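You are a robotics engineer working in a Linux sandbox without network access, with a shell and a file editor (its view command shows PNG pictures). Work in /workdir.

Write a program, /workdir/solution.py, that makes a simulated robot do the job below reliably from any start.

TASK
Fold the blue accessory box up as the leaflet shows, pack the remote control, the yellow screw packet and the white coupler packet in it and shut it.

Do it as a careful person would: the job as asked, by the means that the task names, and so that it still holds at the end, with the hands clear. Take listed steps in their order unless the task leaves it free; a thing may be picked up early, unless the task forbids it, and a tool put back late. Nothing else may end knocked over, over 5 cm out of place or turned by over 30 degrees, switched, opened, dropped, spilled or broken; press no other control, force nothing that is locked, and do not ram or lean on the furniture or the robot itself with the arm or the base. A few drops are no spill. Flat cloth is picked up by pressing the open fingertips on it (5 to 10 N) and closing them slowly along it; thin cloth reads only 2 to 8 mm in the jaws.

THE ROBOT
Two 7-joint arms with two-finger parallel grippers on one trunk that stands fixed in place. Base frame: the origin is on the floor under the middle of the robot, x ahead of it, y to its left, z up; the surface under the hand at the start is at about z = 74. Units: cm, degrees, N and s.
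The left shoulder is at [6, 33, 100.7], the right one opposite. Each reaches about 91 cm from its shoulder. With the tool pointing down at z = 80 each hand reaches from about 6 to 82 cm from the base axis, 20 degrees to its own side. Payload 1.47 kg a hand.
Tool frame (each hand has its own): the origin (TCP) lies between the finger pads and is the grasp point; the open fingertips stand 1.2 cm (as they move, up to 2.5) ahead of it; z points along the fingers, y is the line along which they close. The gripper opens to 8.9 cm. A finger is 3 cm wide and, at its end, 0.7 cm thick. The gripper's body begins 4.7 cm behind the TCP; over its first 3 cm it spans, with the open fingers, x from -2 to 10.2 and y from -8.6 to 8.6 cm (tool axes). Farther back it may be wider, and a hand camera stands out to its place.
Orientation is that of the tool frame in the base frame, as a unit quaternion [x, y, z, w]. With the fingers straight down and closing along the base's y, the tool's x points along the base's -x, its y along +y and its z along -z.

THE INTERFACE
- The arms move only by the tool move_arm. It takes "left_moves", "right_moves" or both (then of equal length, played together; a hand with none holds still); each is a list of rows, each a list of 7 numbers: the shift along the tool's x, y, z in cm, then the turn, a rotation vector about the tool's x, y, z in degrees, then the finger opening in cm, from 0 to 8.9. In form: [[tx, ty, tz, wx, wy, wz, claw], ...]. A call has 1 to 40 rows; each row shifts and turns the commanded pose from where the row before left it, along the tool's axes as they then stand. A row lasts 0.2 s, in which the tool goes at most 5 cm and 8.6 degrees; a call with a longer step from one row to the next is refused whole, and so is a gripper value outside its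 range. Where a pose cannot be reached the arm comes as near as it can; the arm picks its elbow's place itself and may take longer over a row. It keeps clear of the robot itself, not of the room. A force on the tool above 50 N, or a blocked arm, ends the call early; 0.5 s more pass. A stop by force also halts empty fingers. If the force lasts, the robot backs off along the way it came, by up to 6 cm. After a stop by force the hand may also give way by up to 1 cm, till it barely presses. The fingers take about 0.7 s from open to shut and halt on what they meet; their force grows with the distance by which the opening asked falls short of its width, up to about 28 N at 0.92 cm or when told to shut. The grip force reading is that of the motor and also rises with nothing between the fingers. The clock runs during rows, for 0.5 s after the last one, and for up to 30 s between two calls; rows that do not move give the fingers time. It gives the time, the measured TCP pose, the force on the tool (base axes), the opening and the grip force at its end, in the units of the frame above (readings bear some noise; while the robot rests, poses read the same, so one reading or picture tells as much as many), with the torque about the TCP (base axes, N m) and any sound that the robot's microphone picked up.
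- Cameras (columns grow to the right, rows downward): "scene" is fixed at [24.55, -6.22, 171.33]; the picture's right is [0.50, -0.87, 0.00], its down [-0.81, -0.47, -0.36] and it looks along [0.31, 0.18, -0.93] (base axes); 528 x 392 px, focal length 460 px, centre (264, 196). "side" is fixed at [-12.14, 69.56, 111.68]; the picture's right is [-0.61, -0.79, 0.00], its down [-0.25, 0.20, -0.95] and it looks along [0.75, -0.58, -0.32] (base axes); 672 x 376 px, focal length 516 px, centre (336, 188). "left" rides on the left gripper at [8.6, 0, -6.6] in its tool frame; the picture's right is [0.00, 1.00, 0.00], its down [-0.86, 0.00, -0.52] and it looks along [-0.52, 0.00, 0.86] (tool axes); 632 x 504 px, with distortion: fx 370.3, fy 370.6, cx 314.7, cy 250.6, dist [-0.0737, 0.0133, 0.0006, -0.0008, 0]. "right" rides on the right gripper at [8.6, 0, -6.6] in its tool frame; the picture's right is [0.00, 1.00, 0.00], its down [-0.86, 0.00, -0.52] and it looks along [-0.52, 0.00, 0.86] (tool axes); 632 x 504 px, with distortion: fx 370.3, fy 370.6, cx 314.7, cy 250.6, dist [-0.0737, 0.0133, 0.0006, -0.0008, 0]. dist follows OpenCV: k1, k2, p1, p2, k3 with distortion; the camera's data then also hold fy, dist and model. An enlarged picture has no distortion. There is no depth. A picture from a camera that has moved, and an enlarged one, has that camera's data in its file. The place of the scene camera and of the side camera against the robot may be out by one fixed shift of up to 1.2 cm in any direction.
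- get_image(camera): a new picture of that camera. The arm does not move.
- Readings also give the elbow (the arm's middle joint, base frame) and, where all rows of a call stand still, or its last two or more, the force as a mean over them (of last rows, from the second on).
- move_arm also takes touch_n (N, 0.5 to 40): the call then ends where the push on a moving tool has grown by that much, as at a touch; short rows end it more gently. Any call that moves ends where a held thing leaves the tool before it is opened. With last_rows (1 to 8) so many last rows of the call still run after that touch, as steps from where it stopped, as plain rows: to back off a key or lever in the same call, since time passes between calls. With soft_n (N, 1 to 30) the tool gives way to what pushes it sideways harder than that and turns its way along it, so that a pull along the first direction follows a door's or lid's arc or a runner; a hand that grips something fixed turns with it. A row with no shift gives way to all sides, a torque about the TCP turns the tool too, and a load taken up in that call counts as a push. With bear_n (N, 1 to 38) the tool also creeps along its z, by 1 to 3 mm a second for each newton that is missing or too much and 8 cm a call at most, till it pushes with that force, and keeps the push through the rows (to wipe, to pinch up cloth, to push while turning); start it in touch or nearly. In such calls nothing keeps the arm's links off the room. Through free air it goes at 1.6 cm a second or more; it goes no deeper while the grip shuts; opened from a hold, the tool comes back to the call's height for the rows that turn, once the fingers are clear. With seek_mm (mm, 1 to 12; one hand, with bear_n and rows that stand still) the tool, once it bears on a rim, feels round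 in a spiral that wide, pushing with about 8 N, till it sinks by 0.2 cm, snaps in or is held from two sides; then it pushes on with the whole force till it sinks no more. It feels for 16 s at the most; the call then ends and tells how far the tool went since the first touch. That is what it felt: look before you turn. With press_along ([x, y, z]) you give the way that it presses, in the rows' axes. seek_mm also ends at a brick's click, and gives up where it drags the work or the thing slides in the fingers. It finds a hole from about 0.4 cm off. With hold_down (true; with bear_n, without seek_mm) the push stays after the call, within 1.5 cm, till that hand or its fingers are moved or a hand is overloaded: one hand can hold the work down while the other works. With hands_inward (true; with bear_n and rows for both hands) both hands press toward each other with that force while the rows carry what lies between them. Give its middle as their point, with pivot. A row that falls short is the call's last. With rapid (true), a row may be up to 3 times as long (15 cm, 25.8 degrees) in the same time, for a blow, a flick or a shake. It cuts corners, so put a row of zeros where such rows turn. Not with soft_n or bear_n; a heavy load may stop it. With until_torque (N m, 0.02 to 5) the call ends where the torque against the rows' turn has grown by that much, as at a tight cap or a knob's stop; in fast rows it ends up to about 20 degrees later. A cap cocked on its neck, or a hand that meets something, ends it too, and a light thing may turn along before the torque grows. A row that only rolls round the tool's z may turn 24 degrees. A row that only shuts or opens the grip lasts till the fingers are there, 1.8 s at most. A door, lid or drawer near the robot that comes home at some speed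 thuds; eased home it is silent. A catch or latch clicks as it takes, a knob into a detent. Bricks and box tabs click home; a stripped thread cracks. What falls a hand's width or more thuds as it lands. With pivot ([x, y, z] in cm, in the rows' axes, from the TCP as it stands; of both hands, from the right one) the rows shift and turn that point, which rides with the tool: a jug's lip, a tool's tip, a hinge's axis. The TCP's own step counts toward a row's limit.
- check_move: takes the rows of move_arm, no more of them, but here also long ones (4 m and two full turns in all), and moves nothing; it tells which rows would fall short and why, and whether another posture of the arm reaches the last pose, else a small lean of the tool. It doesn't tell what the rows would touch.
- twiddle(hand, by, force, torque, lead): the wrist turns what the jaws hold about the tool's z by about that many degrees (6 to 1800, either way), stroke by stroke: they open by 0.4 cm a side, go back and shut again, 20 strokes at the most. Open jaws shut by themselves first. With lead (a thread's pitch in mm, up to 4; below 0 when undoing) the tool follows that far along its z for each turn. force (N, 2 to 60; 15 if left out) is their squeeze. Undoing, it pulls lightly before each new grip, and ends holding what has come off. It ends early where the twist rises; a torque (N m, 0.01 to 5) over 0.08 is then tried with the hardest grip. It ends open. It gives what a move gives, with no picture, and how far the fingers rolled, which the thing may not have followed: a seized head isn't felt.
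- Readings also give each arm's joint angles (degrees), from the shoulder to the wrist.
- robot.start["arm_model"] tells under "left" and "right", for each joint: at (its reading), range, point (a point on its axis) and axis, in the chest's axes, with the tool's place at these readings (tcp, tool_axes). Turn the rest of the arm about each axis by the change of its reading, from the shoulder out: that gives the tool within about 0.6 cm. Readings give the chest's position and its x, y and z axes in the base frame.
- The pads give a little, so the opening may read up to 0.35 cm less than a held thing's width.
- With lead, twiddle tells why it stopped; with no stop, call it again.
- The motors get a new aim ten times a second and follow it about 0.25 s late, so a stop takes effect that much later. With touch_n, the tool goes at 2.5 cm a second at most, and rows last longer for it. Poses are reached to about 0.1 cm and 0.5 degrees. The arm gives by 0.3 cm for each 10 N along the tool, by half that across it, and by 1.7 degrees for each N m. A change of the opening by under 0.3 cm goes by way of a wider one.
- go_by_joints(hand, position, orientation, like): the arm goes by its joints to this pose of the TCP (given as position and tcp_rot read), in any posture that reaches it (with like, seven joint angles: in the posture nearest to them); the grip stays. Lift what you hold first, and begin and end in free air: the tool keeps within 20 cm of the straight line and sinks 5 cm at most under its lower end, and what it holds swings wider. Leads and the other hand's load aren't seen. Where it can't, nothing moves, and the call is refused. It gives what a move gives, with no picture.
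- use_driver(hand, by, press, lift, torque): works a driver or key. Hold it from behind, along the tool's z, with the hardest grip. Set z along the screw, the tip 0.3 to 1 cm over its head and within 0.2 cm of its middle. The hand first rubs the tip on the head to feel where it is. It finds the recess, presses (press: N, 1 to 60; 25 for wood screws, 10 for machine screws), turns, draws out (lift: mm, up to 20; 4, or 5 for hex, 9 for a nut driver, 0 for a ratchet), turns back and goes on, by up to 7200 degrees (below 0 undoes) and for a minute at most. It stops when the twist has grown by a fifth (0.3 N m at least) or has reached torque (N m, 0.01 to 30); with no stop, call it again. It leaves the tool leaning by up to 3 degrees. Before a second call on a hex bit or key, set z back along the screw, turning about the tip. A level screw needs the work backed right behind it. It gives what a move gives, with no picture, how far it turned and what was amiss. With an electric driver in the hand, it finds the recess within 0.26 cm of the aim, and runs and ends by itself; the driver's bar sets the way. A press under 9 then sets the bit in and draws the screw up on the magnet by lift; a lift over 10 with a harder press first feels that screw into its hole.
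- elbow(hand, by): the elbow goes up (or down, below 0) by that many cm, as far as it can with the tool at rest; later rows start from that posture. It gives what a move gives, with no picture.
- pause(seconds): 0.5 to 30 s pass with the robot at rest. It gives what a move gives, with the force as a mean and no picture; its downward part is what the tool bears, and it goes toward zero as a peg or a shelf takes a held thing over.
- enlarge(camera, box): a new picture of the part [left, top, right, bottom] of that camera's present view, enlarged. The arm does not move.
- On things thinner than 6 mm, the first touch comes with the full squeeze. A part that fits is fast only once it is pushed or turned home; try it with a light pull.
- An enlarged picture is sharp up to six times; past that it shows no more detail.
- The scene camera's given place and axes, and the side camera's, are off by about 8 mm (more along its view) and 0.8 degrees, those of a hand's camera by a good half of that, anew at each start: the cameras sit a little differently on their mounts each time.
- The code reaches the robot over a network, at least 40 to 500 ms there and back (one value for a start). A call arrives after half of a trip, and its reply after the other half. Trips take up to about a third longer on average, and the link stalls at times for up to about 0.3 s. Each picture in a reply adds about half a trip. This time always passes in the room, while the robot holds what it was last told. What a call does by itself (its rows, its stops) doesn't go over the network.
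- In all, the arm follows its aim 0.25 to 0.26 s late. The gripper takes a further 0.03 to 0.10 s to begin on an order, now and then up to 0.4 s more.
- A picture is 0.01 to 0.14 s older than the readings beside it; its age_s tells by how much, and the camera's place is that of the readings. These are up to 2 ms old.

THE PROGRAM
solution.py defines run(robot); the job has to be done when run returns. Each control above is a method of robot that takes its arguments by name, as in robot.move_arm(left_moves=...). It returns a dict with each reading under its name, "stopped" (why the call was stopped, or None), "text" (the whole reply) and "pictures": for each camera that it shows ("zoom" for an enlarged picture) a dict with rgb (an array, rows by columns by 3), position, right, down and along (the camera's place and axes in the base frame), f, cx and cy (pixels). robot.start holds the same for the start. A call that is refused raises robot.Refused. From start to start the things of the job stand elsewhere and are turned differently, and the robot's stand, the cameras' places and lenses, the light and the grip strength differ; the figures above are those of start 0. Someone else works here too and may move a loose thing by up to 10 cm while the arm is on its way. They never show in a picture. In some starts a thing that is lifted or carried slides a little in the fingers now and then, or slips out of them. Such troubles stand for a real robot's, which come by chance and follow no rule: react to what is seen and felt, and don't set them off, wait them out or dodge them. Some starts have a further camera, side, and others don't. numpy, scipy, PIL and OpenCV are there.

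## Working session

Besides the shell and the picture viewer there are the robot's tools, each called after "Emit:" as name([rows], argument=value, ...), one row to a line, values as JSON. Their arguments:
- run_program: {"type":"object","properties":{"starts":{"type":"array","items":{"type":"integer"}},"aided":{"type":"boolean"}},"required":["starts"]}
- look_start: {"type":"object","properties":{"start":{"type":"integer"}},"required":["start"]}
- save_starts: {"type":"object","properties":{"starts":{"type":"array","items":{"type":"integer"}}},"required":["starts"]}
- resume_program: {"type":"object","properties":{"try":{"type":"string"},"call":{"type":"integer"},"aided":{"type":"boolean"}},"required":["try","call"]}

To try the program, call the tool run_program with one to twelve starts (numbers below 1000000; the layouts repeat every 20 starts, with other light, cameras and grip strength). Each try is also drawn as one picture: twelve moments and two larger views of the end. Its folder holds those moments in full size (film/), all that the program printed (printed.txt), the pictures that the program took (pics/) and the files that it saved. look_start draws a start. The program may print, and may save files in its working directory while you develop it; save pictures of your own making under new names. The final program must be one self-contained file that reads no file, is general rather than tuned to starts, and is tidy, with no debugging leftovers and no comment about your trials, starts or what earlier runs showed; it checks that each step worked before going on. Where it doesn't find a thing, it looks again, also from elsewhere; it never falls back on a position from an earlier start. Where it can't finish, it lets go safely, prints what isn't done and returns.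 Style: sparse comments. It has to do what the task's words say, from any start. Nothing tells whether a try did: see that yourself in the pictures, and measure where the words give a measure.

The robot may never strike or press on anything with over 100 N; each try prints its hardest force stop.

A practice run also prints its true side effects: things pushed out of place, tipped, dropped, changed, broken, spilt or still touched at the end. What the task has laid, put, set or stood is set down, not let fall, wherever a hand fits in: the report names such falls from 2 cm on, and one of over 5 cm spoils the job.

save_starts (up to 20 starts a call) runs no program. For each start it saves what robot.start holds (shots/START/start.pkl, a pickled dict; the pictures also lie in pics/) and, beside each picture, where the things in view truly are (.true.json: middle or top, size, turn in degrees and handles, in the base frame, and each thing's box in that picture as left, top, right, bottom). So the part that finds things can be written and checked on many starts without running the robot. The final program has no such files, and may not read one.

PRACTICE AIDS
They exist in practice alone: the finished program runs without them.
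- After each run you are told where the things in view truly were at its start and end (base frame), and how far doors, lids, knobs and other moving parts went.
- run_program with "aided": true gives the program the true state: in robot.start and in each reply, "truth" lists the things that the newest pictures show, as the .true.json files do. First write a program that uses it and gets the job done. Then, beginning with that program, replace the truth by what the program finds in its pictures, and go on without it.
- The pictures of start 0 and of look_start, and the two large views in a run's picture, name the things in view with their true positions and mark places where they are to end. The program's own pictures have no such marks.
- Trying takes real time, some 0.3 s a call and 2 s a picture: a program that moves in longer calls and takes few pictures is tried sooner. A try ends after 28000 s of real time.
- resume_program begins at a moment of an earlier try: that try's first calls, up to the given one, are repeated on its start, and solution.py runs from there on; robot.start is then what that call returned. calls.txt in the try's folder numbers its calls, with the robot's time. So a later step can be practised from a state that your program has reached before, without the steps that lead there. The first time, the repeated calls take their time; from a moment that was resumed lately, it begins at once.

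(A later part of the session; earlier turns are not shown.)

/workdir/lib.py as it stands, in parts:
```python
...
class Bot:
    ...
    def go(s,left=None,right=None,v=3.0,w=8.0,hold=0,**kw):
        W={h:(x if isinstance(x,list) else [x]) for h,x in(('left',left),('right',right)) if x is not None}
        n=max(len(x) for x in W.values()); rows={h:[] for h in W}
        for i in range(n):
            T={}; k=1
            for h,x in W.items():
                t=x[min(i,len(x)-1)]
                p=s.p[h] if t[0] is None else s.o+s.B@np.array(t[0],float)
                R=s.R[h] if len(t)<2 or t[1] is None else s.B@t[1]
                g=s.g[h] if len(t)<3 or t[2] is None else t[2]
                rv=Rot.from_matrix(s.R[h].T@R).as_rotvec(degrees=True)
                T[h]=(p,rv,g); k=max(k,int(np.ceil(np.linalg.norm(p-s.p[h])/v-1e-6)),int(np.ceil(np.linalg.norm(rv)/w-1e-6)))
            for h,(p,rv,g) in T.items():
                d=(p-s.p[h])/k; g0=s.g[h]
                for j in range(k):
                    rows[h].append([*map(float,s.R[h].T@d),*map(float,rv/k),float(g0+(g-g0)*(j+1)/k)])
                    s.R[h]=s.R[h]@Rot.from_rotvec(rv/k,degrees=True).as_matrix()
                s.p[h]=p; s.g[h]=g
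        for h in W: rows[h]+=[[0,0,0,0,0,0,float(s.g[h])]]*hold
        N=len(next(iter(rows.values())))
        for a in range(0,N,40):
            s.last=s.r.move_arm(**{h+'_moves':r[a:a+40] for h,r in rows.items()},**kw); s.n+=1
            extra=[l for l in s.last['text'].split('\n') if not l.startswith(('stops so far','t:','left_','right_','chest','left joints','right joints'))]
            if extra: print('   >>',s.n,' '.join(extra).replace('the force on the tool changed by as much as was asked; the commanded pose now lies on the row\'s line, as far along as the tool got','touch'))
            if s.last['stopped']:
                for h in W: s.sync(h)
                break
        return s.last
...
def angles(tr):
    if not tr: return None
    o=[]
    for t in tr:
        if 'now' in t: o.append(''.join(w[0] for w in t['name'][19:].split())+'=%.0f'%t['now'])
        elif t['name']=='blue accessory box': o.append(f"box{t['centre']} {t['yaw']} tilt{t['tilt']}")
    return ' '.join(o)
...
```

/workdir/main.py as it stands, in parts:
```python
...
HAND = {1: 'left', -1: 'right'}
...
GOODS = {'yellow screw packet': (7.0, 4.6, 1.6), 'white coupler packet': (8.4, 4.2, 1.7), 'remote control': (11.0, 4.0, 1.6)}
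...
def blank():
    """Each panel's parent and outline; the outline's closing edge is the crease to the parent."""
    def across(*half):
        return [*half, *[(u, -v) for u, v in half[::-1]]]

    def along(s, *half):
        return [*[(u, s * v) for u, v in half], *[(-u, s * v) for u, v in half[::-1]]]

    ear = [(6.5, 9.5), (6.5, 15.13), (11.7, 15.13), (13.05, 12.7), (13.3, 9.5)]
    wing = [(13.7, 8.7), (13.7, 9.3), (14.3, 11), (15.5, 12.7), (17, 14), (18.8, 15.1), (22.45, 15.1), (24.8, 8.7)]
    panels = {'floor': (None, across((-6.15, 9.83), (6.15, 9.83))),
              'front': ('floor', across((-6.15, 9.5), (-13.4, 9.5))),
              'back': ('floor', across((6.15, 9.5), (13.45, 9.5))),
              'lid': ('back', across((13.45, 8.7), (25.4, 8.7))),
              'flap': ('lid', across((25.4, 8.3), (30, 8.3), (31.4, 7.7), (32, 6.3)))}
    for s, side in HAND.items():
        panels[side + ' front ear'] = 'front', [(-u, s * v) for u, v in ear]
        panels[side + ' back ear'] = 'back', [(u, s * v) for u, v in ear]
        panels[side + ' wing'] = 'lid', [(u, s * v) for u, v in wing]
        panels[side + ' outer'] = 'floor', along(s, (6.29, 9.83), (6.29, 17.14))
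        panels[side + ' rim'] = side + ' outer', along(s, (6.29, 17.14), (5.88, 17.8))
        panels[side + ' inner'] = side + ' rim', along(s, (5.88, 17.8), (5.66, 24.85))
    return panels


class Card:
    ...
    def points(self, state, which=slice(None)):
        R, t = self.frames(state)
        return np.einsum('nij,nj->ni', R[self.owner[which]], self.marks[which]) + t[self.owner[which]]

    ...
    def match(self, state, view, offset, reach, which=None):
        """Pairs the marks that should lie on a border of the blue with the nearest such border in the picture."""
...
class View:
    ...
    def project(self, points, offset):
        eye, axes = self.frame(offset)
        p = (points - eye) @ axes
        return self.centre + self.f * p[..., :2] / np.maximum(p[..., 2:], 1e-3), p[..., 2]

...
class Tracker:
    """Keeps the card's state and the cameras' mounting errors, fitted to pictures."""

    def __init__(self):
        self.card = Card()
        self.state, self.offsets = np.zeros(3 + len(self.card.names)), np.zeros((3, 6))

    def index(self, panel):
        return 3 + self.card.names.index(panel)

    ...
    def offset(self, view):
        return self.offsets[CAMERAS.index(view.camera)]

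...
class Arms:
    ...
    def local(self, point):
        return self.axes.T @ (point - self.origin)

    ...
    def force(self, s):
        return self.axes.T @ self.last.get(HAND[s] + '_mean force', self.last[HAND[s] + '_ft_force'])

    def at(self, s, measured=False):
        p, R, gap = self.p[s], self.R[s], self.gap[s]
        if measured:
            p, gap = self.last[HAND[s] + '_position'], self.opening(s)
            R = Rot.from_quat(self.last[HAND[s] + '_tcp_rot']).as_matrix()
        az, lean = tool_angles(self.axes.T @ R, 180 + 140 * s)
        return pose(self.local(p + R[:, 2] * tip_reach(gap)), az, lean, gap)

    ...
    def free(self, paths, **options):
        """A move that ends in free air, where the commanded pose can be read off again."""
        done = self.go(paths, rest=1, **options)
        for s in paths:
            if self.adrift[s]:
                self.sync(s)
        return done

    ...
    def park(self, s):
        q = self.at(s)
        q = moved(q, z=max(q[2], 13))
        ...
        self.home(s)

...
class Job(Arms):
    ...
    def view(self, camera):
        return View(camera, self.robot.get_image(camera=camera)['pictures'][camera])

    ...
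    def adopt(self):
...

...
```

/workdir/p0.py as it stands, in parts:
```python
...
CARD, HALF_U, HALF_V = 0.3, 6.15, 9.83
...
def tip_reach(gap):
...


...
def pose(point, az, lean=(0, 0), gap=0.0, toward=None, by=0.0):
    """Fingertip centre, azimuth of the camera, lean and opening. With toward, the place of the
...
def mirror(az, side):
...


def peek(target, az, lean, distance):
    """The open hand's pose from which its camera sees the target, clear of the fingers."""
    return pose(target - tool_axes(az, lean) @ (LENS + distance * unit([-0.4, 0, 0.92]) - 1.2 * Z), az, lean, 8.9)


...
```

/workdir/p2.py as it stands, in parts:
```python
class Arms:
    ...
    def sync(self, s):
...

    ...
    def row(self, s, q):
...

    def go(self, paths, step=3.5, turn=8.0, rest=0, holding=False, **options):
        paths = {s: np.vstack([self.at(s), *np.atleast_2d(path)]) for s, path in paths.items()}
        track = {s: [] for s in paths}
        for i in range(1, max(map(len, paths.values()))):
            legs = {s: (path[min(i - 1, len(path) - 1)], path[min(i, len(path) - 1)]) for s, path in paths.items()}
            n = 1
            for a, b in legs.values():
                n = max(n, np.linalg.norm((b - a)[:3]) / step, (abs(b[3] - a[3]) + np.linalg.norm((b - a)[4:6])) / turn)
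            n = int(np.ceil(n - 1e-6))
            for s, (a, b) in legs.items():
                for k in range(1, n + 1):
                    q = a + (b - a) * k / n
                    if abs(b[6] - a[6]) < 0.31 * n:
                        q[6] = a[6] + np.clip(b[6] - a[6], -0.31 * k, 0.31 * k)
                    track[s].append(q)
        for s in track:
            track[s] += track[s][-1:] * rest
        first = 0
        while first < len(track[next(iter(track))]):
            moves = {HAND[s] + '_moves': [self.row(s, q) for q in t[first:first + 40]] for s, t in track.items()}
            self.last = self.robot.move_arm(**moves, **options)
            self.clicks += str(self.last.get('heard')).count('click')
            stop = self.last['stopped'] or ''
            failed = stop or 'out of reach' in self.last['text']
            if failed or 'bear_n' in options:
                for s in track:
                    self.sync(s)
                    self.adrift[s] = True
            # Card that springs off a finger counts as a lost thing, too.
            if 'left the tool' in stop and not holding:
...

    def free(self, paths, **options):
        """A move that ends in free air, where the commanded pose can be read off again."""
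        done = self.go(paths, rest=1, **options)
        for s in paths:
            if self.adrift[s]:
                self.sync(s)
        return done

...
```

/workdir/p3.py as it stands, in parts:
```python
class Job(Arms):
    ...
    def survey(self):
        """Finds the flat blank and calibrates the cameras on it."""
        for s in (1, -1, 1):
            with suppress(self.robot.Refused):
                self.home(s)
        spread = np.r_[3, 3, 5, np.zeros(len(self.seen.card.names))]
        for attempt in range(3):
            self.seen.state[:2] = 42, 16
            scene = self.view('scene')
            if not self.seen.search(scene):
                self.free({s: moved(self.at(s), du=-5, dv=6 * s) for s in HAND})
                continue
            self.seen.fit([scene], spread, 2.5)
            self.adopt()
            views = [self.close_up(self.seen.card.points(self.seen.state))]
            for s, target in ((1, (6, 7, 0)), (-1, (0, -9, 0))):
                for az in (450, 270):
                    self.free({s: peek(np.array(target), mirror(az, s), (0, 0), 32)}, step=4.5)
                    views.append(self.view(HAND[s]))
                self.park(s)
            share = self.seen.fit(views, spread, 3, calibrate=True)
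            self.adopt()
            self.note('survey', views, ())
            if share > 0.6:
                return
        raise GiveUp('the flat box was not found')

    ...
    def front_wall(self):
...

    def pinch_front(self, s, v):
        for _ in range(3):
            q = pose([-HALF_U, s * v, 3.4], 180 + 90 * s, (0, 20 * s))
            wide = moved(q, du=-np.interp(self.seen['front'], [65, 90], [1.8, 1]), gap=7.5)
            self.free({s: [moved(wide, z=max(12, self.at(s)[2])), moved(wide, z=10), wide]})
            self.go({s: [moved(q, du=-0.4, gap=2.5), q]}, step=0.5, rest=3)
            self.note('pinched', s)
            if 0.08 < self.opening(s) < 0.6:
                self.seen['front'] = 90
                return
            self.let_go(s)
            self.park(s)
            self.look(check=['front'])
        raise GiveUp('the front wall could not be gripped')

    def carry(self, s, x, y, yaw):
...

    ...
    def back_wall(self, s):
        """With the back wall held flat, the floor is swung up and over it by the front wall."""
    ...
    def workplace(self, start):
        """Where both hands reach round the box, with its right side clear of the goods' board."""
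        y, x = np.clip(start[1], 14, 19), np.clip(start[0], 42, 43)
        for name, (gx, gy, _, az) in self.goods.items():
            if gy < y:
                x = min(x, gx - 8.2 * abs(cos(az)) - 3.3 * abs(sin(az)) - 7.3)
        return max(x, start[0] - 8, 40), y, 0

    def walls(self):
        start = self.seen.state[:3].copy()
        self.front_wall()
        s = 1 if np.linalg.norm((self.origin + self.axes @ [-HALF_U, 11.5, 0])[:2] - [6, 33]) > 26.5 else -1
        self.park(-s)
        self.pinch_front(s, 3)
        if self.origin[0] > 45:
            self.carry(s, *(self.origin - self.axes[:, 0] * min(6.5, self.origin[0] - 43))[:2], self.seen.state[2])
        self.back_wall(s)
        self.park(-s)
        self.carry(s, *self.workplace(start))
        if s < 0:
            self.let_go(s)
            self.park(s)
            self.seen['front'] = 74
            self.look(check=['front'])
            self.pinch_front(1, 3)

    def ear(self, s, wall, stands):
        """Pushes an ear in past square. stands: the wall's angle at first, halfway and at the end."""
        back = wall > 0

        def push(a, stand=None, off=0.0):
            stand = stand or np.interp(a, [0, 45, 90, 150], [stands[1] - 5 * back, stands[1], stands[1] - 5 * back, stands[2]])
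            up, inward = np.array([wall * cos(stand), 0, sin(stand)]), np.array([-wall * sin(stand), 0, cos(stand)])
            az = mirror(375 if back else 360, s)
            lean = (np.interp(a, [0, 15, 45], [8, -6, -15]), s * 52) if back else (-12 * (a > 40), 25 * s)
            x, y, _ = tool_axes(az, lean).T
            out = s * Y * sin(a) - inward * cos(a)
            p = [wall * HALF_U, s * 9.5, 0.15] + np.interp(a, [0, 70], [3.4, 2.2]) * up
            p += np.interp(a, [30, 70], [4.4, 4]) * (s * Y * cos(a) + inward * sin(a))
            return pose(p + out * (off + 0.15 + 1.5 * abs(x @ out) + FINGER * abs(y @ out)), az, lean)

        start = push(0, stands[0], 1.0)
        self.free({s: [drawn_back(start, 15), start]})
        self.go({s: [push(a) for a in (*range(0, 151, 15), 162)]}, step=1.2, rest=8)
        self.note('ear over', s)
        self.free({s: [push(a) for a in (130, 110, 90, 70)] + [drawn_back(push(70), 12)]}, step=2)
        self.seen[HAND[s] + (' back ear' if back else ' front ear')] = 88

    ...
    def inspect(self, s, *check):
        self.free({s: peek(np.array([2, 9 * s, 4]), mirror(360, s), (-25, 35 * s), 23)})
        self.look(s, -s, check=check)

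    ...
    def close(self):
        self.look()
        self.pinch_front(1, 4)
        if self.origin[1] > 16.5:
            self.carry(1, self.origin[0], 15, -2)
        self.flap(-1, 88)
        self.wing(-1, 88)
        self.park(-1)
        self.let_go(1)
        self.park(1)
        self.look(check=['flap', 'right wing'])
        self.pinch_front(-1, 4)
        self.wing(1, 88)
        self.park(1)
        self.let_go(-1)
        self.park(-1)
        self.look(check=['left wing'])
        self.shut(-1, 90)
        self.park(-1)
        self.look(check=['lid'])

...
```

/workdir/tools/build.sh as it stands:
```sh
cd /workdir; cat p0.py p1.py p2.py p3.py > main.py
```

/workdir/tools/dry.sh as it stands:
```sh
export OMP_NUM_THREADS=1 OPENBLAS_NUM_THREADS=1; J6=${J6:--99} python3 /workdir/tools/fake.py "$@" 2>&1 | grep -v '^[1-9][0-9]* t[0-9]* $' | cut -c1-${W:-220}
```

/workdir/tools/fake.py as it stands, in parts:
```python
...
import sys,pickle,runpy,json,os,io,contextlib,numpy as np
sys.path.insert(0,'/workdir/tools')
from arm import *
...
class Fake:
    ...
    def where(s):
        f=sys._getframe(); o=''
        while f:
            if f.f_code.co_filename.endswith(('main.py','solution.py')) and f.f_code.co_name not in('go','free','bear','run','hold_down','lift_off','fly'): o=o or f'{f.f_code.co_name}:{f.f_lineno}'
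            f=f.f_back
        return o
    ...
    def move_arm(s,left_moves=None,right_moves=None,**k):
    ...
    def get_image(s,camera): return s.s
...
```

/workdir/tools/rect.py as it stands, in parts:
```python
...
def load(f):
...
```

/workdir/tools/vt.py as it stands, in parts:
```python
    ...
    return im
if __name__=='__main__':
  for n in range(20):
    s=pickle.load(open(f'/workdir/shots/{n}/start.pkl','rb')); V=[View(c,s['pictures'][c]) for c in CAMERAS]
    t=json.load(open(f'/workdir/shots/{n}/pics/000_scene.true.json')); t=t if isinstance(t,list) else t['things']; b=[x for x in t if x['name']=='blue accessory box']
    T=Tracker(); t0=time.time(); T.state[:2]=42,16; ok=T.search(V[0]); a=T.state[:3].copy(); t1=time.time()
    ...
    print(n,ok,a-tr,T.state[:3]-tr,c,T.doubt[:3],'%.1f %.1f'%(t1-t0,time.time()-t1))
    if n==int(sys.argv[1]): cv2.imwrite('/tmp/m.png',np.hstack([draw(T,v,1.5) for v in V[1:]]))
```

```bash
cd /workdir; cp dev.py tools/dev_ctx5.py; cat > dev.py <<'E'
import sys, cv2, pickle, os, time, glob, json; sys.path.insert(0,'/workdir')
from main import *
import main
np.set_printoptions(precision=2, suppress=True, linewidth=200)
KEY={'fw':'front','bw':'back','l':'lid','tf':'flap'}
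for c,h in(('l','left'),('r','right')): KEY.update({c+'fe':h+' front ear',c+'be':h+' back ear',c+'lw':h+' wing',c+'ow':h+' outer',c+'wt':h+' rim',c+'iw':h+' inner'})
def key(n): return ''.join(w[0] for w in n[19:].split())
class Spy:
    def __init__(s,r): s.r=r; s.start=r.start; s.n=0; s.log=[('start',{},{a:b for a,b in r.start.items() if a not in('pictures','truth')})]; s.Refused=r.Refused; s.tr={}; s.pics=[]; s.t0=time.time()
    def __getattr__(s,k):
        f=getattr(s.r,k)
        def g(**kw):
            s.n+=1; o=f(**kw)
            if k not in('get_image','enlarge'):
                s.log.append((k,kw,{a:b for a,b in o.items() if a not in('pictures','truth')},s.n)); s.tr={}
                e=[l for l in o['text'].split('\n') if not l.startswith(('stops so far','t:','left_','right_','chest','left joints','right joints'))]
                if e: print('   >>',s.n,' '.join(e).replace('out of reach, approached as far as the arm can','short').replace('; the commanded pose is now the measured one','').replace('the arm would','')[:150])
            else:
                p=dict(next(iter(o['pictures'].values()))); p['rgb']=cv2.imencode('.png',p['rgb'])[1]; s.pics.append((kw['camera'],p))
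            s.tr.update({t['name']:t for t in o.get('truth') or []})
            return o
        return g
class Dev(Job):
    peep=False; fix=True; quiet=()
    def __init__(s,robot,n0=0):
        r=Spy(robot); r.n=n0; s.rec=[]; s.mem={}
        if 'scene' not in robot.start.get('pictures',{}): r.start=dict(robot.start,pictures=robot.get_image(camera='scene')['pictures'])
        super().__init__(r)
    def true(s):
        T=s.robot.tr; b=T.get('blue accessory box'); A={KEY[key(n)]:t['now'] for n,t in T.items() if 'now' in t and n.startswith('blue')}
        return (np.r_[b['centre'][:2],b['yaw']+90] if b else None),A
    def look(s,*a,**k):
        s.prior=s.seen.state.copy(); s.robot.pics=s.robot.pics[-1:] if k.get('views') else []
        return super().look(*a,**k)
    def note(s,tag,h=None,extra=None):
        o=f'[{s.robot.n}] {tag}:'; S=s.seen; inv={v:k for k,v in KEY.items()}
        if extra is None:
            for k in ([h] if h else HAND): o+=f' {HAND[k][0]}{s.at(k,True)[:3].round(1)} F{s.force(k).round()} g{s.opening(k):.2f}'
            if s.peep and (s.peep is True or tag in s.peep): s.robot.get_image(camera='scene')
            P,A=s.true(); ch={k:v for k,v in A.items() if abs(v-s.mem.get(k,0))>2.5}; s.mem.update(ch)
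            o+=' '+' '.join(f'{inv[k]}={v:.0f}' for k,v in ch.items())
            if P is not None and abs(P-S.state[:3]).max()>0.6: o+=f' box{(P-S.state[:3]).round(1)}'
            if tag not in s.quiet: print(o)
            return
        P,A=s.true(); T=dict(s.robot.tr)
        s.rec.append(dict(tag=tag,n=s.robot.n,pics=s.robot.pics,truth=T,prior=getattr(s,'prior',None),state=S.state.copy(),offsets=S.offsets.copy(),extra=extra,goods=dict(s.goods),
                          p=dict(s.p),R=dict(s.R),gap=dict(s.gap))); s.robot.pics=[]
        if tag in('look','survey'):
            o+=f' {S.state[:3].round(1)} sh{np.round(S.shares,1)}'
            if P is not None:
                e=S.state[:3]-P; o+=f' e{e.round(2)}'
                if s.fix and (abs(e[:2]).max()>0.6 or abs(e[2])>2): o+=' FIXED'; S.state[:3]=P; s.adopt()
            for k in S.card.names[1:]:
                if k in A and (k in extra or abs(A[k]-S[k])>(2 if k in('front','back') else 5)) or k in extra: o+=f' {inv[k]}={S[k]:.1f}/{A.get(k,np.nan):.0f}'
                if s.fix and k in A and abs(A[k]-S[k])>(4 if k in('front','back') else 9): o+='!'; S[k]=A[k]
            s.mem.update(A)
        else:
            for name,place,*_ in ([(n,s.goods.get(n)) for n in GOODS] if tag=='goods' else [extra]):
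                t=T.get(name); o+=f' {name[:3]}'
                if place is None: o+=' NONE'
                elif tag in('held','stowed'): o+=f' {s.local(place[:3]).round(2)} az{place[3]-S.state[2]:.0f}'
                if t:
                    g=np.r_[t['centre'][:2],t['foot_top_z'][0],t['yaw']+90]
                    if place is None: o+=str(g)
                    else:
                        e=place-g; e[3]=(e[3]+90)%180-90; o+=f' e{e.round(1)}'
                        if s.fix and tag!='held' and (abs(e[:3]).max()>(2 if tag=='goods' else 0.6) or abs(e[3])>8): o+=' FIXED'; place[:]=g
                    if t['tilt']: o+=f" tilt{t['tilt']}"
        print(o)
    def save(s):
        pickle.dump(s.robot.log,open('log.pkl','wb')); pickle.dump(s.rec,open('rec.pkl','wb')); print('t',s.last['t'],'real',round(time.time()-s.robot.t0))
    def restore(s,run,n):
        r=[x for x in pickle.load(open(glob.glob(f'/workdir/runs/{run}_*/rec.pkl')[0],'rb')) if x['n']<=n][-1]
        s.seen.state,s.seen.offsets,s.goods=r['state'],r['offsets'],r['goods']; s.adopt()
        L=[x for x in pickle.load(open(glob.glob(f'/workdir/runs/{run}_*/log.pkl')[0],'rb'))[1:] if x[3]<=n]
        for k in HAND:
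            g=[x[1][HAND[k]+'_moves'][-1][6] for x in L if HAND[k]+'_moves' in x[1]]
            if g: s.gap[k]=g[-1]
class Dry(Job):
    def __init__(s,robot):
        super().__init__(robot); s.T=robot.things
        def find(view,name,near,radius,floors):
            t=s.T[name]
            return np.r_[t['centre'][:2],75,t['yaw']+90] if radius>9 else np.r_[near[:2],floors[0],s.seen.state[2]]
        b=s.T['blue accessory box']
        def search(v): s.seen.state[:3]=*b['centre'][:2],b['yaw']+90; return True
        s.seen.find=find; s.seen.search=search; s.seen.fit=lambda *a,**k:1
    def view(s,c): return None
    def close_up(s,p): return None
    def look(s,*a,**k): return 0
    def opening(s,k):
        g=super().opening(k); return 0.2 if g<0.05 else g+1 if sys._getframe(1).f_code.co_name=='pick' else g
    def bear(s,k,f,*a,**kw):
        s.clicks+=2; return super().bear(k,f,*a,**kw)
def guarded(j,f):
    try: f()
    except GiveUp as e: print('GIVEUP',e)
    finally:
        if hasattr(j,'save'): j.save()
E
cat > solution.py <<'E'
import sys,os; sys.path.insert(0,'/workdir')
from dev import *
def run(robot):
    j=Dry(robot) if os.environ.get('FAKE') else Dev(robot)
    guarded(j,j.work)
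E
python3 - <<'E'
s=open('/workdir/tools/fake.py').read()
s=s.replace("; s.t=0\n","""; s.t=0; s.things={}
        for c in('scene','side','left','right'):
            t=json.load(open(f'/workdir/shots/{n}/pics/000_{c}.true.json')); s.things.update({x['name']:x for x in (t if isinstance(t,list) else t['things'])})
""",1)
s=s.replace("'lift_off','fly')","'lift_off','fly','guarded','let_go')")
open('/workdir/tools/fake.py','w').write(s)
E
time sh tools/dry.sh all
```

```text
0 t507 inspect:710 rjump55; tilt_front:620 lJ4=177; park:441 rjump47; pinch_ears:739 lJ4=178
1 t519 inspect:710 rjump55; park:441 rjump47
2 t508 inspect:710 rjump55; tilt_front:620 ljump34; park:441 rjump63; side:767 ljump25
3 t533 back_wall:635 -0.1 wrist/cam; back_wall:636 0.2 wrist/cam; back_wall:642 rJ4=23; back_wall:642 rsw-179; inspect:710 rjump52; ear:695 rjump25; tilt_front:620 lJ4=178; park:441 rjump80; pinch_ears:739 lJ4=178
4 t518 back_wall:635 -0.5 wrist/cam; back_wall:636 -0.3 wrist/cam; back_wall:640 0.8 wrist/cam; inspect:710 rjump45; tilt_front:620 lJ4=178; park:441 rjump59; pinch_ears:739 lJ4=178; inspect:710 lJ4=178
5 t524 back_wall:635 -0.2 wrist/cam; back_wall:636 0.1 wrist/cam; back_wall:642 rJ4=-3; back_wall:642 rsw-177; back_wall:642 rjump39; back_wall:644 rJ4=-3; back_wall:644 rsw177; back_wall:644 rcam low -15.5; back_wall:64
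6 t516 inspect:710 rjump48; ear:695 rjump27; park:441 rjump50
7 t510 inspect:710 rjump54; ear:695 rjump26; tilt_front:620 lJ4=179; park:441 rjump87; pinch_ears:739 lJ4=179; inspect:710 lJ4=178
8 t513 survey:515 rJ4=28; park:441 rjump50; front_wall:584 0.9 wrist/wrist; inspect:710 rjump48; ear:695 rjump28
9 t516 inspect:710 rjump41; tilt_front:620 ljump27; park:441 rjump60
10 t520 back_wall:635 -0.5 wrist/cam; back_wall:636 -0.3 wrist/cam; back_wall:640 0.9 wrist/cam; inspect:710 rjump68; ear:695 rjump33; tilt_front:620 lJ4=181; tilt_front:620 lself 1.9; park:441 rjump53; pinch_ears:739 lJ
11 t509 inspect:710 rjump47; park:441 rjump46
12 t509 front_wall:584 1.0 wrist/wrist; inspect:710 rjump48; ear:695 rjump27; park:441 rjump49
13 t508 inspect:710 rjump55; tilt_front:620 ljump35; park:441 rjump63
14 t507 inspect:710 rjump55; tilt_front:620 ljump29; park:441 rjump63; pinch_ears:739 ljump35; side:767 ljump25
15 t519 front_wall:584 1.1 wrist/wrist; inspect:710 rjump53; ear:695 rjump27; tilt_front:620 lJ4=178; park:441 rjump68; pinch_ears:739 lJ4=178
16 t508 inspect:710 rjump54; tilt_front:620 ljump32; park:441 rjump56
17 t519 inspect:710 rjump63; park:441 rjump50
18 t522 back_wall:635 0.0 wrist/cam; back_wall:636 0.3 wrist/cam; back_wall:642 rJ4=28; inspect:710 rjump52; park:441 rjump68; pinch_ears:739 lJ4=177
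19 t509 inspect:710 rjump54; park:441 rjump55
real	0m51.851s
user	1m40.564s
sys	0m0.622s
```

```bash
cd /workdir; python3 - <<'E'
s=open('p3.py').read()
s=s.replace("q = pose([-HALF_U, s * v, 3.4], 180 + 90 * s, (0, 20 * s))","q = pose([-HALF_U, s * 3, 3.4], 180 + 270 * s)")
s=s.replace("def pinch_front(self, s, v):","def pinch_front(self, s):").replace("self.pinch_front(1, 4)","self.pinch_front(1)").replace("self.pinch_front(-1, 4)","self.pinch_front(-1)")
a=s.index("    def walls(self):"); b=s.index("    def ear(self")
s=s[:a]+'''    def walls(self):
        start = self.seen.state[:3].copy()
        self.front_wall()
        self.park(-1)
        self.pinch_front(1)
        if self.origin[0] > 45:
            self.carry(1, *(self.origin - self.axes[:, 0] * min(6.5, self.origin[0] - 43))[:2], self.seen.state[2])
        self.back_wall(1)
        self.park(-1)
        self.carry(1, *self.workplace(start))

'''+s[b:]
s=s.replace("y, x = np.clip(start[1], 14, 19), np.clip(start[0], 42, 43)","y, x = max(14, start[1] - 7), 43")
s=s.replace("self.free({s: peek(np.array([2, 9 * s, 4]), mirror(360, s), (-25, 35 * s), 23)})","self.free({s: peek(np.array([-1, 9 * s, 4]), mirror(450, s), (0, 12 * s), 24, 0)}, step=4.5)")
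s=s.replace("(-1, (0, -9, 0))","(-1, (-2, -11, 0))")
open('p3.py','w').write(s)
s=open('p0.py').read()
s=s.replace("def peek(target, az, lean, distance):","def peek(target, az, lean, distance, gap=8.9):").replace("- 1.2 * Z), az, lean, 8.9)","- tip_reach(gap) * Z), az, lean, gap)").replace("The open hand's pose","The hand's pose")
open('p0.py','w').write(s)
E
sh tools/build.sh; sh tools/dry.sh all
```

```text
0 t514 side:760 ljump25
1 t525 side:760 ljump25
2 t514 side:760 ljump25
3 t527 ear:688 ljump67
5 t517 ear:688 ljump29
8 t519 front_wall:584 0.9 wrist/wrist
11 t514 side:760 ljump25
12 t515 front_wall:584 1.0 wrist/wrist; side:760 ljump25
14 t514 side:760 ljump25
15 t525 front_wall:584 1.1 wrist/wrist
16 t515 side:760 ljump25
17 t525 side:760 ljump25
18 t516 side:760 ljump25
19 t515 side:760 ljump25
```

```bash
cd /workdir; V=1 python3 tools/fake.py 3 2>&1 | grep -E '^(ear|inspect|pinch_ears)' | tail -14; sed -n 686,689p main.py
```

```text
ear:691 r[ 33  -1 -15 150  98  42 -53]
inspect:703 r[ 66   2 -26 124  13  47 122]
pinch_ears:729 r[  40   26    6  116   -4   39 -131]
pinch_ears:730 r[  40   26    6  116   -4   39 -132]
pinch_ears:732 l[ 19 -28  16 167  -5  26 128]
pinch_ears:733 r[  40   26    6  116   -4   39 -132]
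inspect:703 l[ 21 -20 -17 143   8  55  90]
ear:688 l[ 49 -24 -62 166   6  30 -15]
ear:689 l[ 90 -22 -80 166  29   2 -21]
ear:691 l[ 24 -39 -40 164   4  41 -14]
ear:688 l[ 123  -43 -135  115   22   58  -15]
ear:689 l[ 103  -44 -110  148   50   18  -47]
ear:691 l[  73  -22 -105  143   38   54  -45]
inspect:703 l[ 21 -20 -17 143   8  55  90]

        start = push(0, stands[0], 1.0)
        self.free({s: [drawn_back(start, 15), start]})
        self.go({s: [push(a) for a in (*range(0, 151, 15), 162)]}, step=1.2, rest=8)
```

Emit:
run_program(starts=[0], aided=true)

```text
start 0: the program crashed; ended at 75 s after 41 calls; force stops 0; side effects: none; picture: runs/043_start0/film.png
truly, at the start (base frame, cm): blue accessory box middle [38.7, 15.6, 74.1], turned -89.0 degrees; remote control middle [59.8, -2.4, 75.8], turned -82.0 degrees; blue accessory box inside top [39.1, 15.6, 74.3], turned -89.0 degrees; yellow screw packet middle [60.9, -9.7, 75.8], turned -82.0 degrees; white coupler packet middle [62.0, -17.1, 75.8], turned -82.0 degrees; blue accessory box left outer wall middle [38.4, 29.1, 74.1], turned to 0.0 degrees (shut 90.0, open 0.0); blue accessory box back wall middle [48.5, 15.8, 74.1], turned to -0.0 degrees (shut 90.0, open 0.0); blue accessory box left back ear middle [48.1, 28.1, 74.1], turned to 0.0 degrees (shut 90.0, open 0.0); blue accessory box left wall top middle [38.3, 33.1, 74.1], turned to 0.0 degrees (shut 90.0, open 0.0); blue accessory box front wall middle [28.9, 15.4, 74.1], turned to 0.0 degrees (shut 90.0, open 0.0); blue accessory box left front ear middle [28.7, 27.7, 74.1], turned to -0.0 degrees (shut 90.0, open 0.0); blue accessory box left inner wall middle [38.2, 37.0, 74.1], turned to 0.0 degrees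 (shut 90.0, open 0.0); blue accessory box lid middle [58.1, 16.0, 74.1], turned to -0.0 degrees (shut 90.0, open 0.0); blue accessory box right inner wall middle [39.1, -5.8, 74.1], turned to 0.0 degrees (shut 90.0, open 0.0); blue accessory box left lid wing middle [57.9, 27.5, 74.1], turned to 0.0 degrees (shut 90.0, open 0.0); red t-shirt middle [37.0, -37.0, 77.3]
truly, at the end (base frame, cm): blue accessory box middle [38.7, 15.6, 74.1], turned -88.0 degrees; remote control middle [59.8, -2.4, 75.8], turned -82.0 degrees; blue accessory box inside top [39.1, 15.6, 74.3], turned -88.0 degrees; yellow screw packet middle [60.9, -9.7, 75.8], turned -82.0 degrees; white coupler packet middle [62.0, -17.1, 75.8], turned -82.0 degrees; blue accessory box back wall middle [48.6, 15.8, 74.2], turned to 0.0 degrees (shut 90.0, open 0.0); blue accessory box front wall middle [30.7, 15.3, 77.2], turned to 58.7 degrees (shut 90.0, open 0.0); blue accessory box right outer wall middle [39.1, 2.1, 74.2], turned to 0.0 degrees (shut 90.0, open 0.0); blue accessory box right back ear middle [48.7, 3.6, 74.2], turned to 0.0 degrees (shut 90.0, open 0.0); blue accessory box right front ear middle [31.1, 3.1, 77.2], turned to 0.0 degrees (shut 90.0, open 0.0); blue accessory box right wall top middle [39.2, -1.9, 74.2], turned to -0.0 degrees (shut 90.0, open 0.0); blue accessory box left back ear middle [48.1, 28.1, 74.2], turned to 0.0 degrees (shut 90.0, open 0.0); blue accessory box lid middle [58.2, 16.1, 74.2], turned to -0.0 degrees (shut 90.0, open 0.0); blue accessory box left outer wall middle [38.4, 29.1, 74.2], turned to 0.0 degrees (shut 90.0, open 0.0); blue accessory box left front ear middle [30.4, 27.6, 77.2], turned to -0.0 degrees (shut 90.0, open 0.0); blue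 accessory box right lid wing middle [58.5, 4.7, 74.2], turned to 0.0 degrees (shut 90.0, open 0.0)
truly, parts that move: blue accessory box left outer wall turns from 90 (shut) to 0 (open) degrees: 0 at the start, 0 to 0 on the way, 0 at the end; blue accessory box back wall turns from 90 (shut) to 0 (open) degrees: -0 at the start, -0 to -0 on the way, 0 at the end; blue accessory box left back ear turns from 90 (shut) to 0 (open) degrees: 0 at the start, 0 to 0 on the way, 0 at the end; blue accessory box left wall top turns from 90 (shut) to 0 (open) degrees: 0 at the start, 0 to 0 on the way, 0 at the end; blue accessory box front wall turns from 90 (shut) to 0 (open) degrees: 0 at the start, 0 to 116.7 on the way, 58.7 at the end; blue accessory box left front ear turns from 90 (shut) to 0 (open) degrees: -0 at the start, -0 to -0 on the way, -0 at the end; blue accessory box left inner wall turns from 90 (shut) to 0 (open) degrees: 0 at the start, 0 to 0 on the way, 0 at the end; blue accessory box lid turns from 90 (shut) to 0 (open) degrees: -0 at the start, -0 to -0 on the way, -0 at the end
[17] survey: [38.7 15.7  1.3] sh[0.9 0.9 0.9 0.8 0.8] e[-0.04  0.1   0.35]
[18] goods: yel e[ 0.1  0.1  0.  -0.3] whi e[0.1 0.  0.  1. ] rem e[0.1 0.1 0.  0.3]
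[22] look: [38.7 15.7  1.4] sh[0.7 0.8 0.8] e[-0.03  0.1   0.38]
[28] look: [38.7 15.7  1.4] sh[0.7 0.8 0.8] e[-0.    0.08  0.42]
[32] pried: r[-11.7  -7.1   5.3] F[-16.  -5.   9.] g0.00 fw=44
[36] look: [38.8 15.6  1.8] sh[0.6 0.4 0.8] e[ 0.07  0.04 -0.24] fw=17.9/18 rbe=-5.2/0 rlw=6.0/0
[38] front over: r[-4.6 -7.   4.9] F[-4.  1. -0.] g0.00 fw=117
   >> 40 stopped in row 3 (left hand): the held thing left the tool
t 74.5 real 148
Traceback (most recent call last):
  File "solution.py", line 5, in run
    guarded(j,j.work)
    ~~~~~~~^^^^^^^^^^
  File "/workdir/dev.py", line 96, in guarded
    try: f()
         ~^^
  File "/workdir/main.py", line 962, in work
    self.build()
    ~~~~~~~~~~^^
  File "/workdir/main.py", line 787, in build
    self.walls()
    ~~~~~~~~~~^^
  File "/workdir/main.py", line 663, in walls
    self.front_wall()
    ~~~~~~~~~~~~~~~^^
  File "/workdir/main.py", line 588, in front_wall
    self.lift_off(1)
    ~~~~~~~~~~~~~^^^
  File "/workdir/main.py", line 446, in lift_off
    self.free({s: goal}) or self.free({s: goal})
    ~~~~~~~~~^^^^^^^^^^^
  File "/workdir/main.py", line 420, in free
    done = self.go(paths, rest=1, **options)
  File "/workdir/main.py", line 401, in go
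    self.last = self.robot.move_arm(**moves, **options)
                ~~~~~~~~~~~~~~~~~~~^^^^^^^^^^^^^^^^^^^^
  File "/workdir/dev.py", line 13, in g
    s.n+=1; o=f(**kw)
              ~^^^^^^
Refused: row 1 steps farther than a row can; nothing moved
```

```bash
cd /workdir; python3 - <<'E'
s=open('p2.py').read()
a=s.index("    def go(self"); b=s.index("    def free(self")
s=s[:a]+'''    def go(self, paths, step=3.5, turn=8.0, rest=0, holding=False, **options):
        track = in_rows({s: np.vstack([self.at(s), *np.atleast_2d(path)]) for s, path in paths.items()}, step, turn)
        track = {s: rows + rows[-1:] * rest for s, rows in track.items()}
        for first in range(0, max(map(len, track.values())), 40):
            moves = {HAND[s] + '_moves': [self.row(s, q) for q in rows[first:first + 40]] for s, rows in track.items()}
            self.last = self.robot.move_arm(**moves, **options)
            self.clicks += str(self.last.get('heard')).count('click')
            stop = self.last['stopped'] or ''
            failed = stop or 'out of reach' in self.last['text']
            if failed or 'bear_n' in options:
                for s in track:
                    self.sync(s)
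                    self.adrift[s] = True
            # Card that springs off a finger counts as a lost thing, too.
            if 'left the tool' in stop and not holding:
                first += int((re.findall(r'row (\\d+)', stop) or [40])[0])
                return self.go({s: rows[first:] or rows[-1:] for s, rows in track.items()}, step, turn, **options)
            if failed:
                return False
        return True

'''+s[b:]
s='''def in_rows(paths, step, turn):
    """Cuts the hands' paths into an equal number of short steps."""
    track = {s: [] for s in paths}
    for i in range(1, max(map(len, paths.values()))):
        legs = {s: (path[min(i - 1, len(path) - 1)], path[min(i, len(path) - 1)]) for s, path in paths.items()}
        n = 1
        for a, b in legs.values():
            way, angle = np.linalg.norm((b - a)[:3]), abs(b[3] - a[3]) + np.linalg.norm((b - a)[4:6])
            n = max(n, way / step, angle / turn, (way + abs(tip_reach(b[6]) - tip_reach(a[6]))) / 4.4)
        n = int(np.ceil(n - 1e-6))
        for s, (a, b) in legs.items():
            for k in range(1, n + 1):
                q = a + (b - a) * k / n
                # The gripper takes smaller changes by way of a wider opening.
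                if abs(b[6] - a[6]) < 0.31 * n:
                    q[6] = a[6] + np.clip(b[6] - a[6], -0.31 * k, 0.31 * k)
                track[s].append(q)
    return track


'''+s
open('p2.py','w').write(s)
E
sh tools/build.sh; sh tools/dry.sh 0; cat runs/043_start0/calls.txt | cut -c1-100 | head -45; ls -la --time-style=full-iso runs/043_start0/ runs/043_start0/pics | head -30
cat > tools/rv.py <<'E'
# replay recorded looks offline: rv.py RUN [n ...] draws overlays to /tmp/m.png
import sys,glob,pickle,time; sys.path.insert(0,'/workdir')
from dev import *
def load(run): return pickle.load(open(glob.glob(f'/workdir/runs/{run}_*/rec.pkl')[0],'rb'))
def views(r): return [View(c,dict(p,rgb=cv2.imdecode(p['rgb'],1))) for c,p in r['pics']]
def tracker(r):
    T=Tracker(); T.state=r['state'].copy(); T.offsets=r['offsets'].copy(); return T
def truth(r):
    T=r['truth']; b=T.get('blue accessory box'); return (np.r_[b['centre'][:2],b['yaw']+90] if b else None),{KEY[key(n)]:t['now'] for n,t in T.items() if 'now' in t and n.startswith('blue')}
def draw(T,v,k=1):
    im=cv2.resize(np.uint8(np.clip(v.rgb[...,::-1],0,255)),None,fx=k,fy=k,interpolation=cv2.INTER_CUBIC); o=T.offset(v)
    px,d=v.project(T.card.points(T.state),o)
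    for p in px[d>5]:
        if abs(p).max()<5000: cv2.circle(im,tuple(np.int32(((p+.5)*k-.5)*16)),4,(255,0,255),-1,cv2.LINE_AA,4)
    i,n,q,m=T.card.match(T.state,v,o,0.3)
    for p,e in zip(px[i],m[np.isfinite(m)]): cv2.circle(im,tuple(np.int32(((p+.5)*k-.5)*16)),20,(0,255,0) if abs(e)<.08 else (0,255,255) if abs(e)<.16 else (0,0,255),-1,cv2.LINE_AA,4)
    return im
def sheet(ims,cols=3,w=600,h=480,f='/tmp/m.png'):
    o=[]
    for i in ims:
        k=min(w/i.shape[1],h/i.shape[0]); i=cv2.resize(i,None,fx=k,fy=k,interpolation=cv2.INTER_AREA)[:h,:w]; o.append(np.pad(i,((0,h-i.shape[0]),(0,w-i.shape[1]),(0,0))))
    o+=[o[0]*0]*(-len(o)%cols); cv2.imwrite(f,np.vstack([np.hstack(o[i:i+cols]) for i in range(0,len(o),cols)]))
if __name__=='__main__':
    R=load(sys.argv[1]); ims=[]
    for r in R:
        if str(r['n']) in sys.argv[2:]:
            for v in views(r):
                im=draw(tracker(r),v) if not os.environ.get('RAW') else np.uint8(v.rgb[...,::-1]).copy(); cv2.putText(im,f"{r['n']} {v.camera}",(5,20),0,0.7,(0,255,255),2); ims.append(im)
    sheet(ims,int(os.environ.get('COLS',3)))
E
python3 tools/rv.py 043 17 36
```

```text
0 t514 side:764 ljump25
1 3.4 s go_by_joints
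2 7.3 s go_by_joints
3 8.2 s go_by_joints
4 8.3 s get_image
5 8.8 s enlarge
6 12.2 s move_arm
7 12.3 s get_image
8 17.9 s move_arm
9 18.0 s get_image
10 22.5 s move_arm
11 23.6 s go_by_joints
12 26.8 s move_arm
13 27.0 s get_image
14 32.5 s move_arm
15 32.7 s get_image
16 37.0 s move_arm
17 38.6 s go_by_joints
18 39.5 s enlarge
19 43.4 s move_arm
20 43.6 s enlarge
21 43.8 s get_image
22 44.0 s get_image
23 46.3 s move_arm
24 48.5 s move_arm
25 50.4 s move_arm
26 50.5 s enlarge
27 50.7 s get_image
28 51.0 s get_image
29 53.2 s move_arm
30 55.7 s move_arm
31 57.5 s move_arm
32 61.0 s move_arm
33 63.0 s move_arm
34 63.1 s enlarge
35 63.4 s get_image
36 63.6 s get_image
37 68.2 s move_arm
38 71.2 s move_arm
39 73.5 s move_arm
40 74.5 s move_arm
runs/043_start0/:
total 6832
drwxr-xr-x  4 agent agent    4096 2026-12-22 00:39:36.907417966 +0000 .
drwxr-xr-x 44 agent agent    4096 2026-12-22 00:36:56.235425099 +0000 ..
-rw-r--r--  1 agent agent     772 1970-01-01 00:00:00.000000000 +0000 calls.txt
drwxr-xr-x  2 agent agent    4096 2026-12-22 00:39:36.887417967 +0000 film
-rw-r--r--  1 agent agent 1575503 1970-01-01 00:00:00.000000000 +0000 film.png
-rw-r--r--  1 agent agent   65439 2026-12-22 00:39:25.986283402 +0000 log.pkl
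drwxr-xr-x  2 agent agent    4096 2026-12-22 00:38:58.714468608 +0000 pics
-rw-r--r--  1 agent agent    2048 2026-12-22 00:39:25.995418451 +0000 printed.txt
-rw-r--r--  1 agent agent 5322421 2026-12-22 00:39:25.991418451 +0000 rec.pkl
-rw-r--r--  1 agent agent     160 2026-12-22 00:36:56.243836301 +0000 solution.py

runs/043_start0/pics:
total 6660
drwxr-xr-x 2 agent agent   4096 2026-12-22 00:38:58.714468608 +0000 .
drwxr-xr-x 4 agent agent   4096 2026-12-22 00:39:36.907417966 +0000 ..
-rw-r--r-- 1 agent agent    271 1970-01-01 00:00:00.000000000 +0000 000_left.json
-rw-r--r-- 1 agent agent 389336 1970-01-01 00:00:00.000000000 +0000 000_left.png
-rw-r--r-- 1 agent agent    273 1970-01-01 00:00:00.000000000 +0000 000_right.json
-rw-r--r-- 1 agent agent 396644 1970-01-01 00:00:00.000000000 +0000 000_right.png
-rw-r--r-- 1 agent agent    196 1970-01-01 00:00:00.000000000 +0000 000_scene.json
-rw-r--r-- 1 agent agent 304508 1970-01-01 00:00:00.000000000 +0000 000_scene.png
-rw-r--r-- 1 agent agent    194 1970-01-01 00:00:00.000000000 +0000 000_side.json
-rw-r--r-- 1 agent agent 345228 1970-01-01 00:00:00.000000000 +0000 000_side.png
-rw-r--r-- 1 agent agent    196 1970-01-01 00:00:00.000000000 +0000 005_scene.json
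-rw-r--r-- 1 agent agent 327945 1970-01-01 00:00:00.000000000 +0000 005_scene.png
-rw-r--r-- 1 agent agent    196 1970-01-01 00:00:00.000000000 +0000 006_zoom.json
-rw-r--r-- 1 agent agent 294897 1970-01-01 00:00:00.000000000 +0000 006_zoom.png
-rw-r--r-- 1 agent agent    274 1970-01-01 00:00:00.000000000 +0000 008_left.json
```

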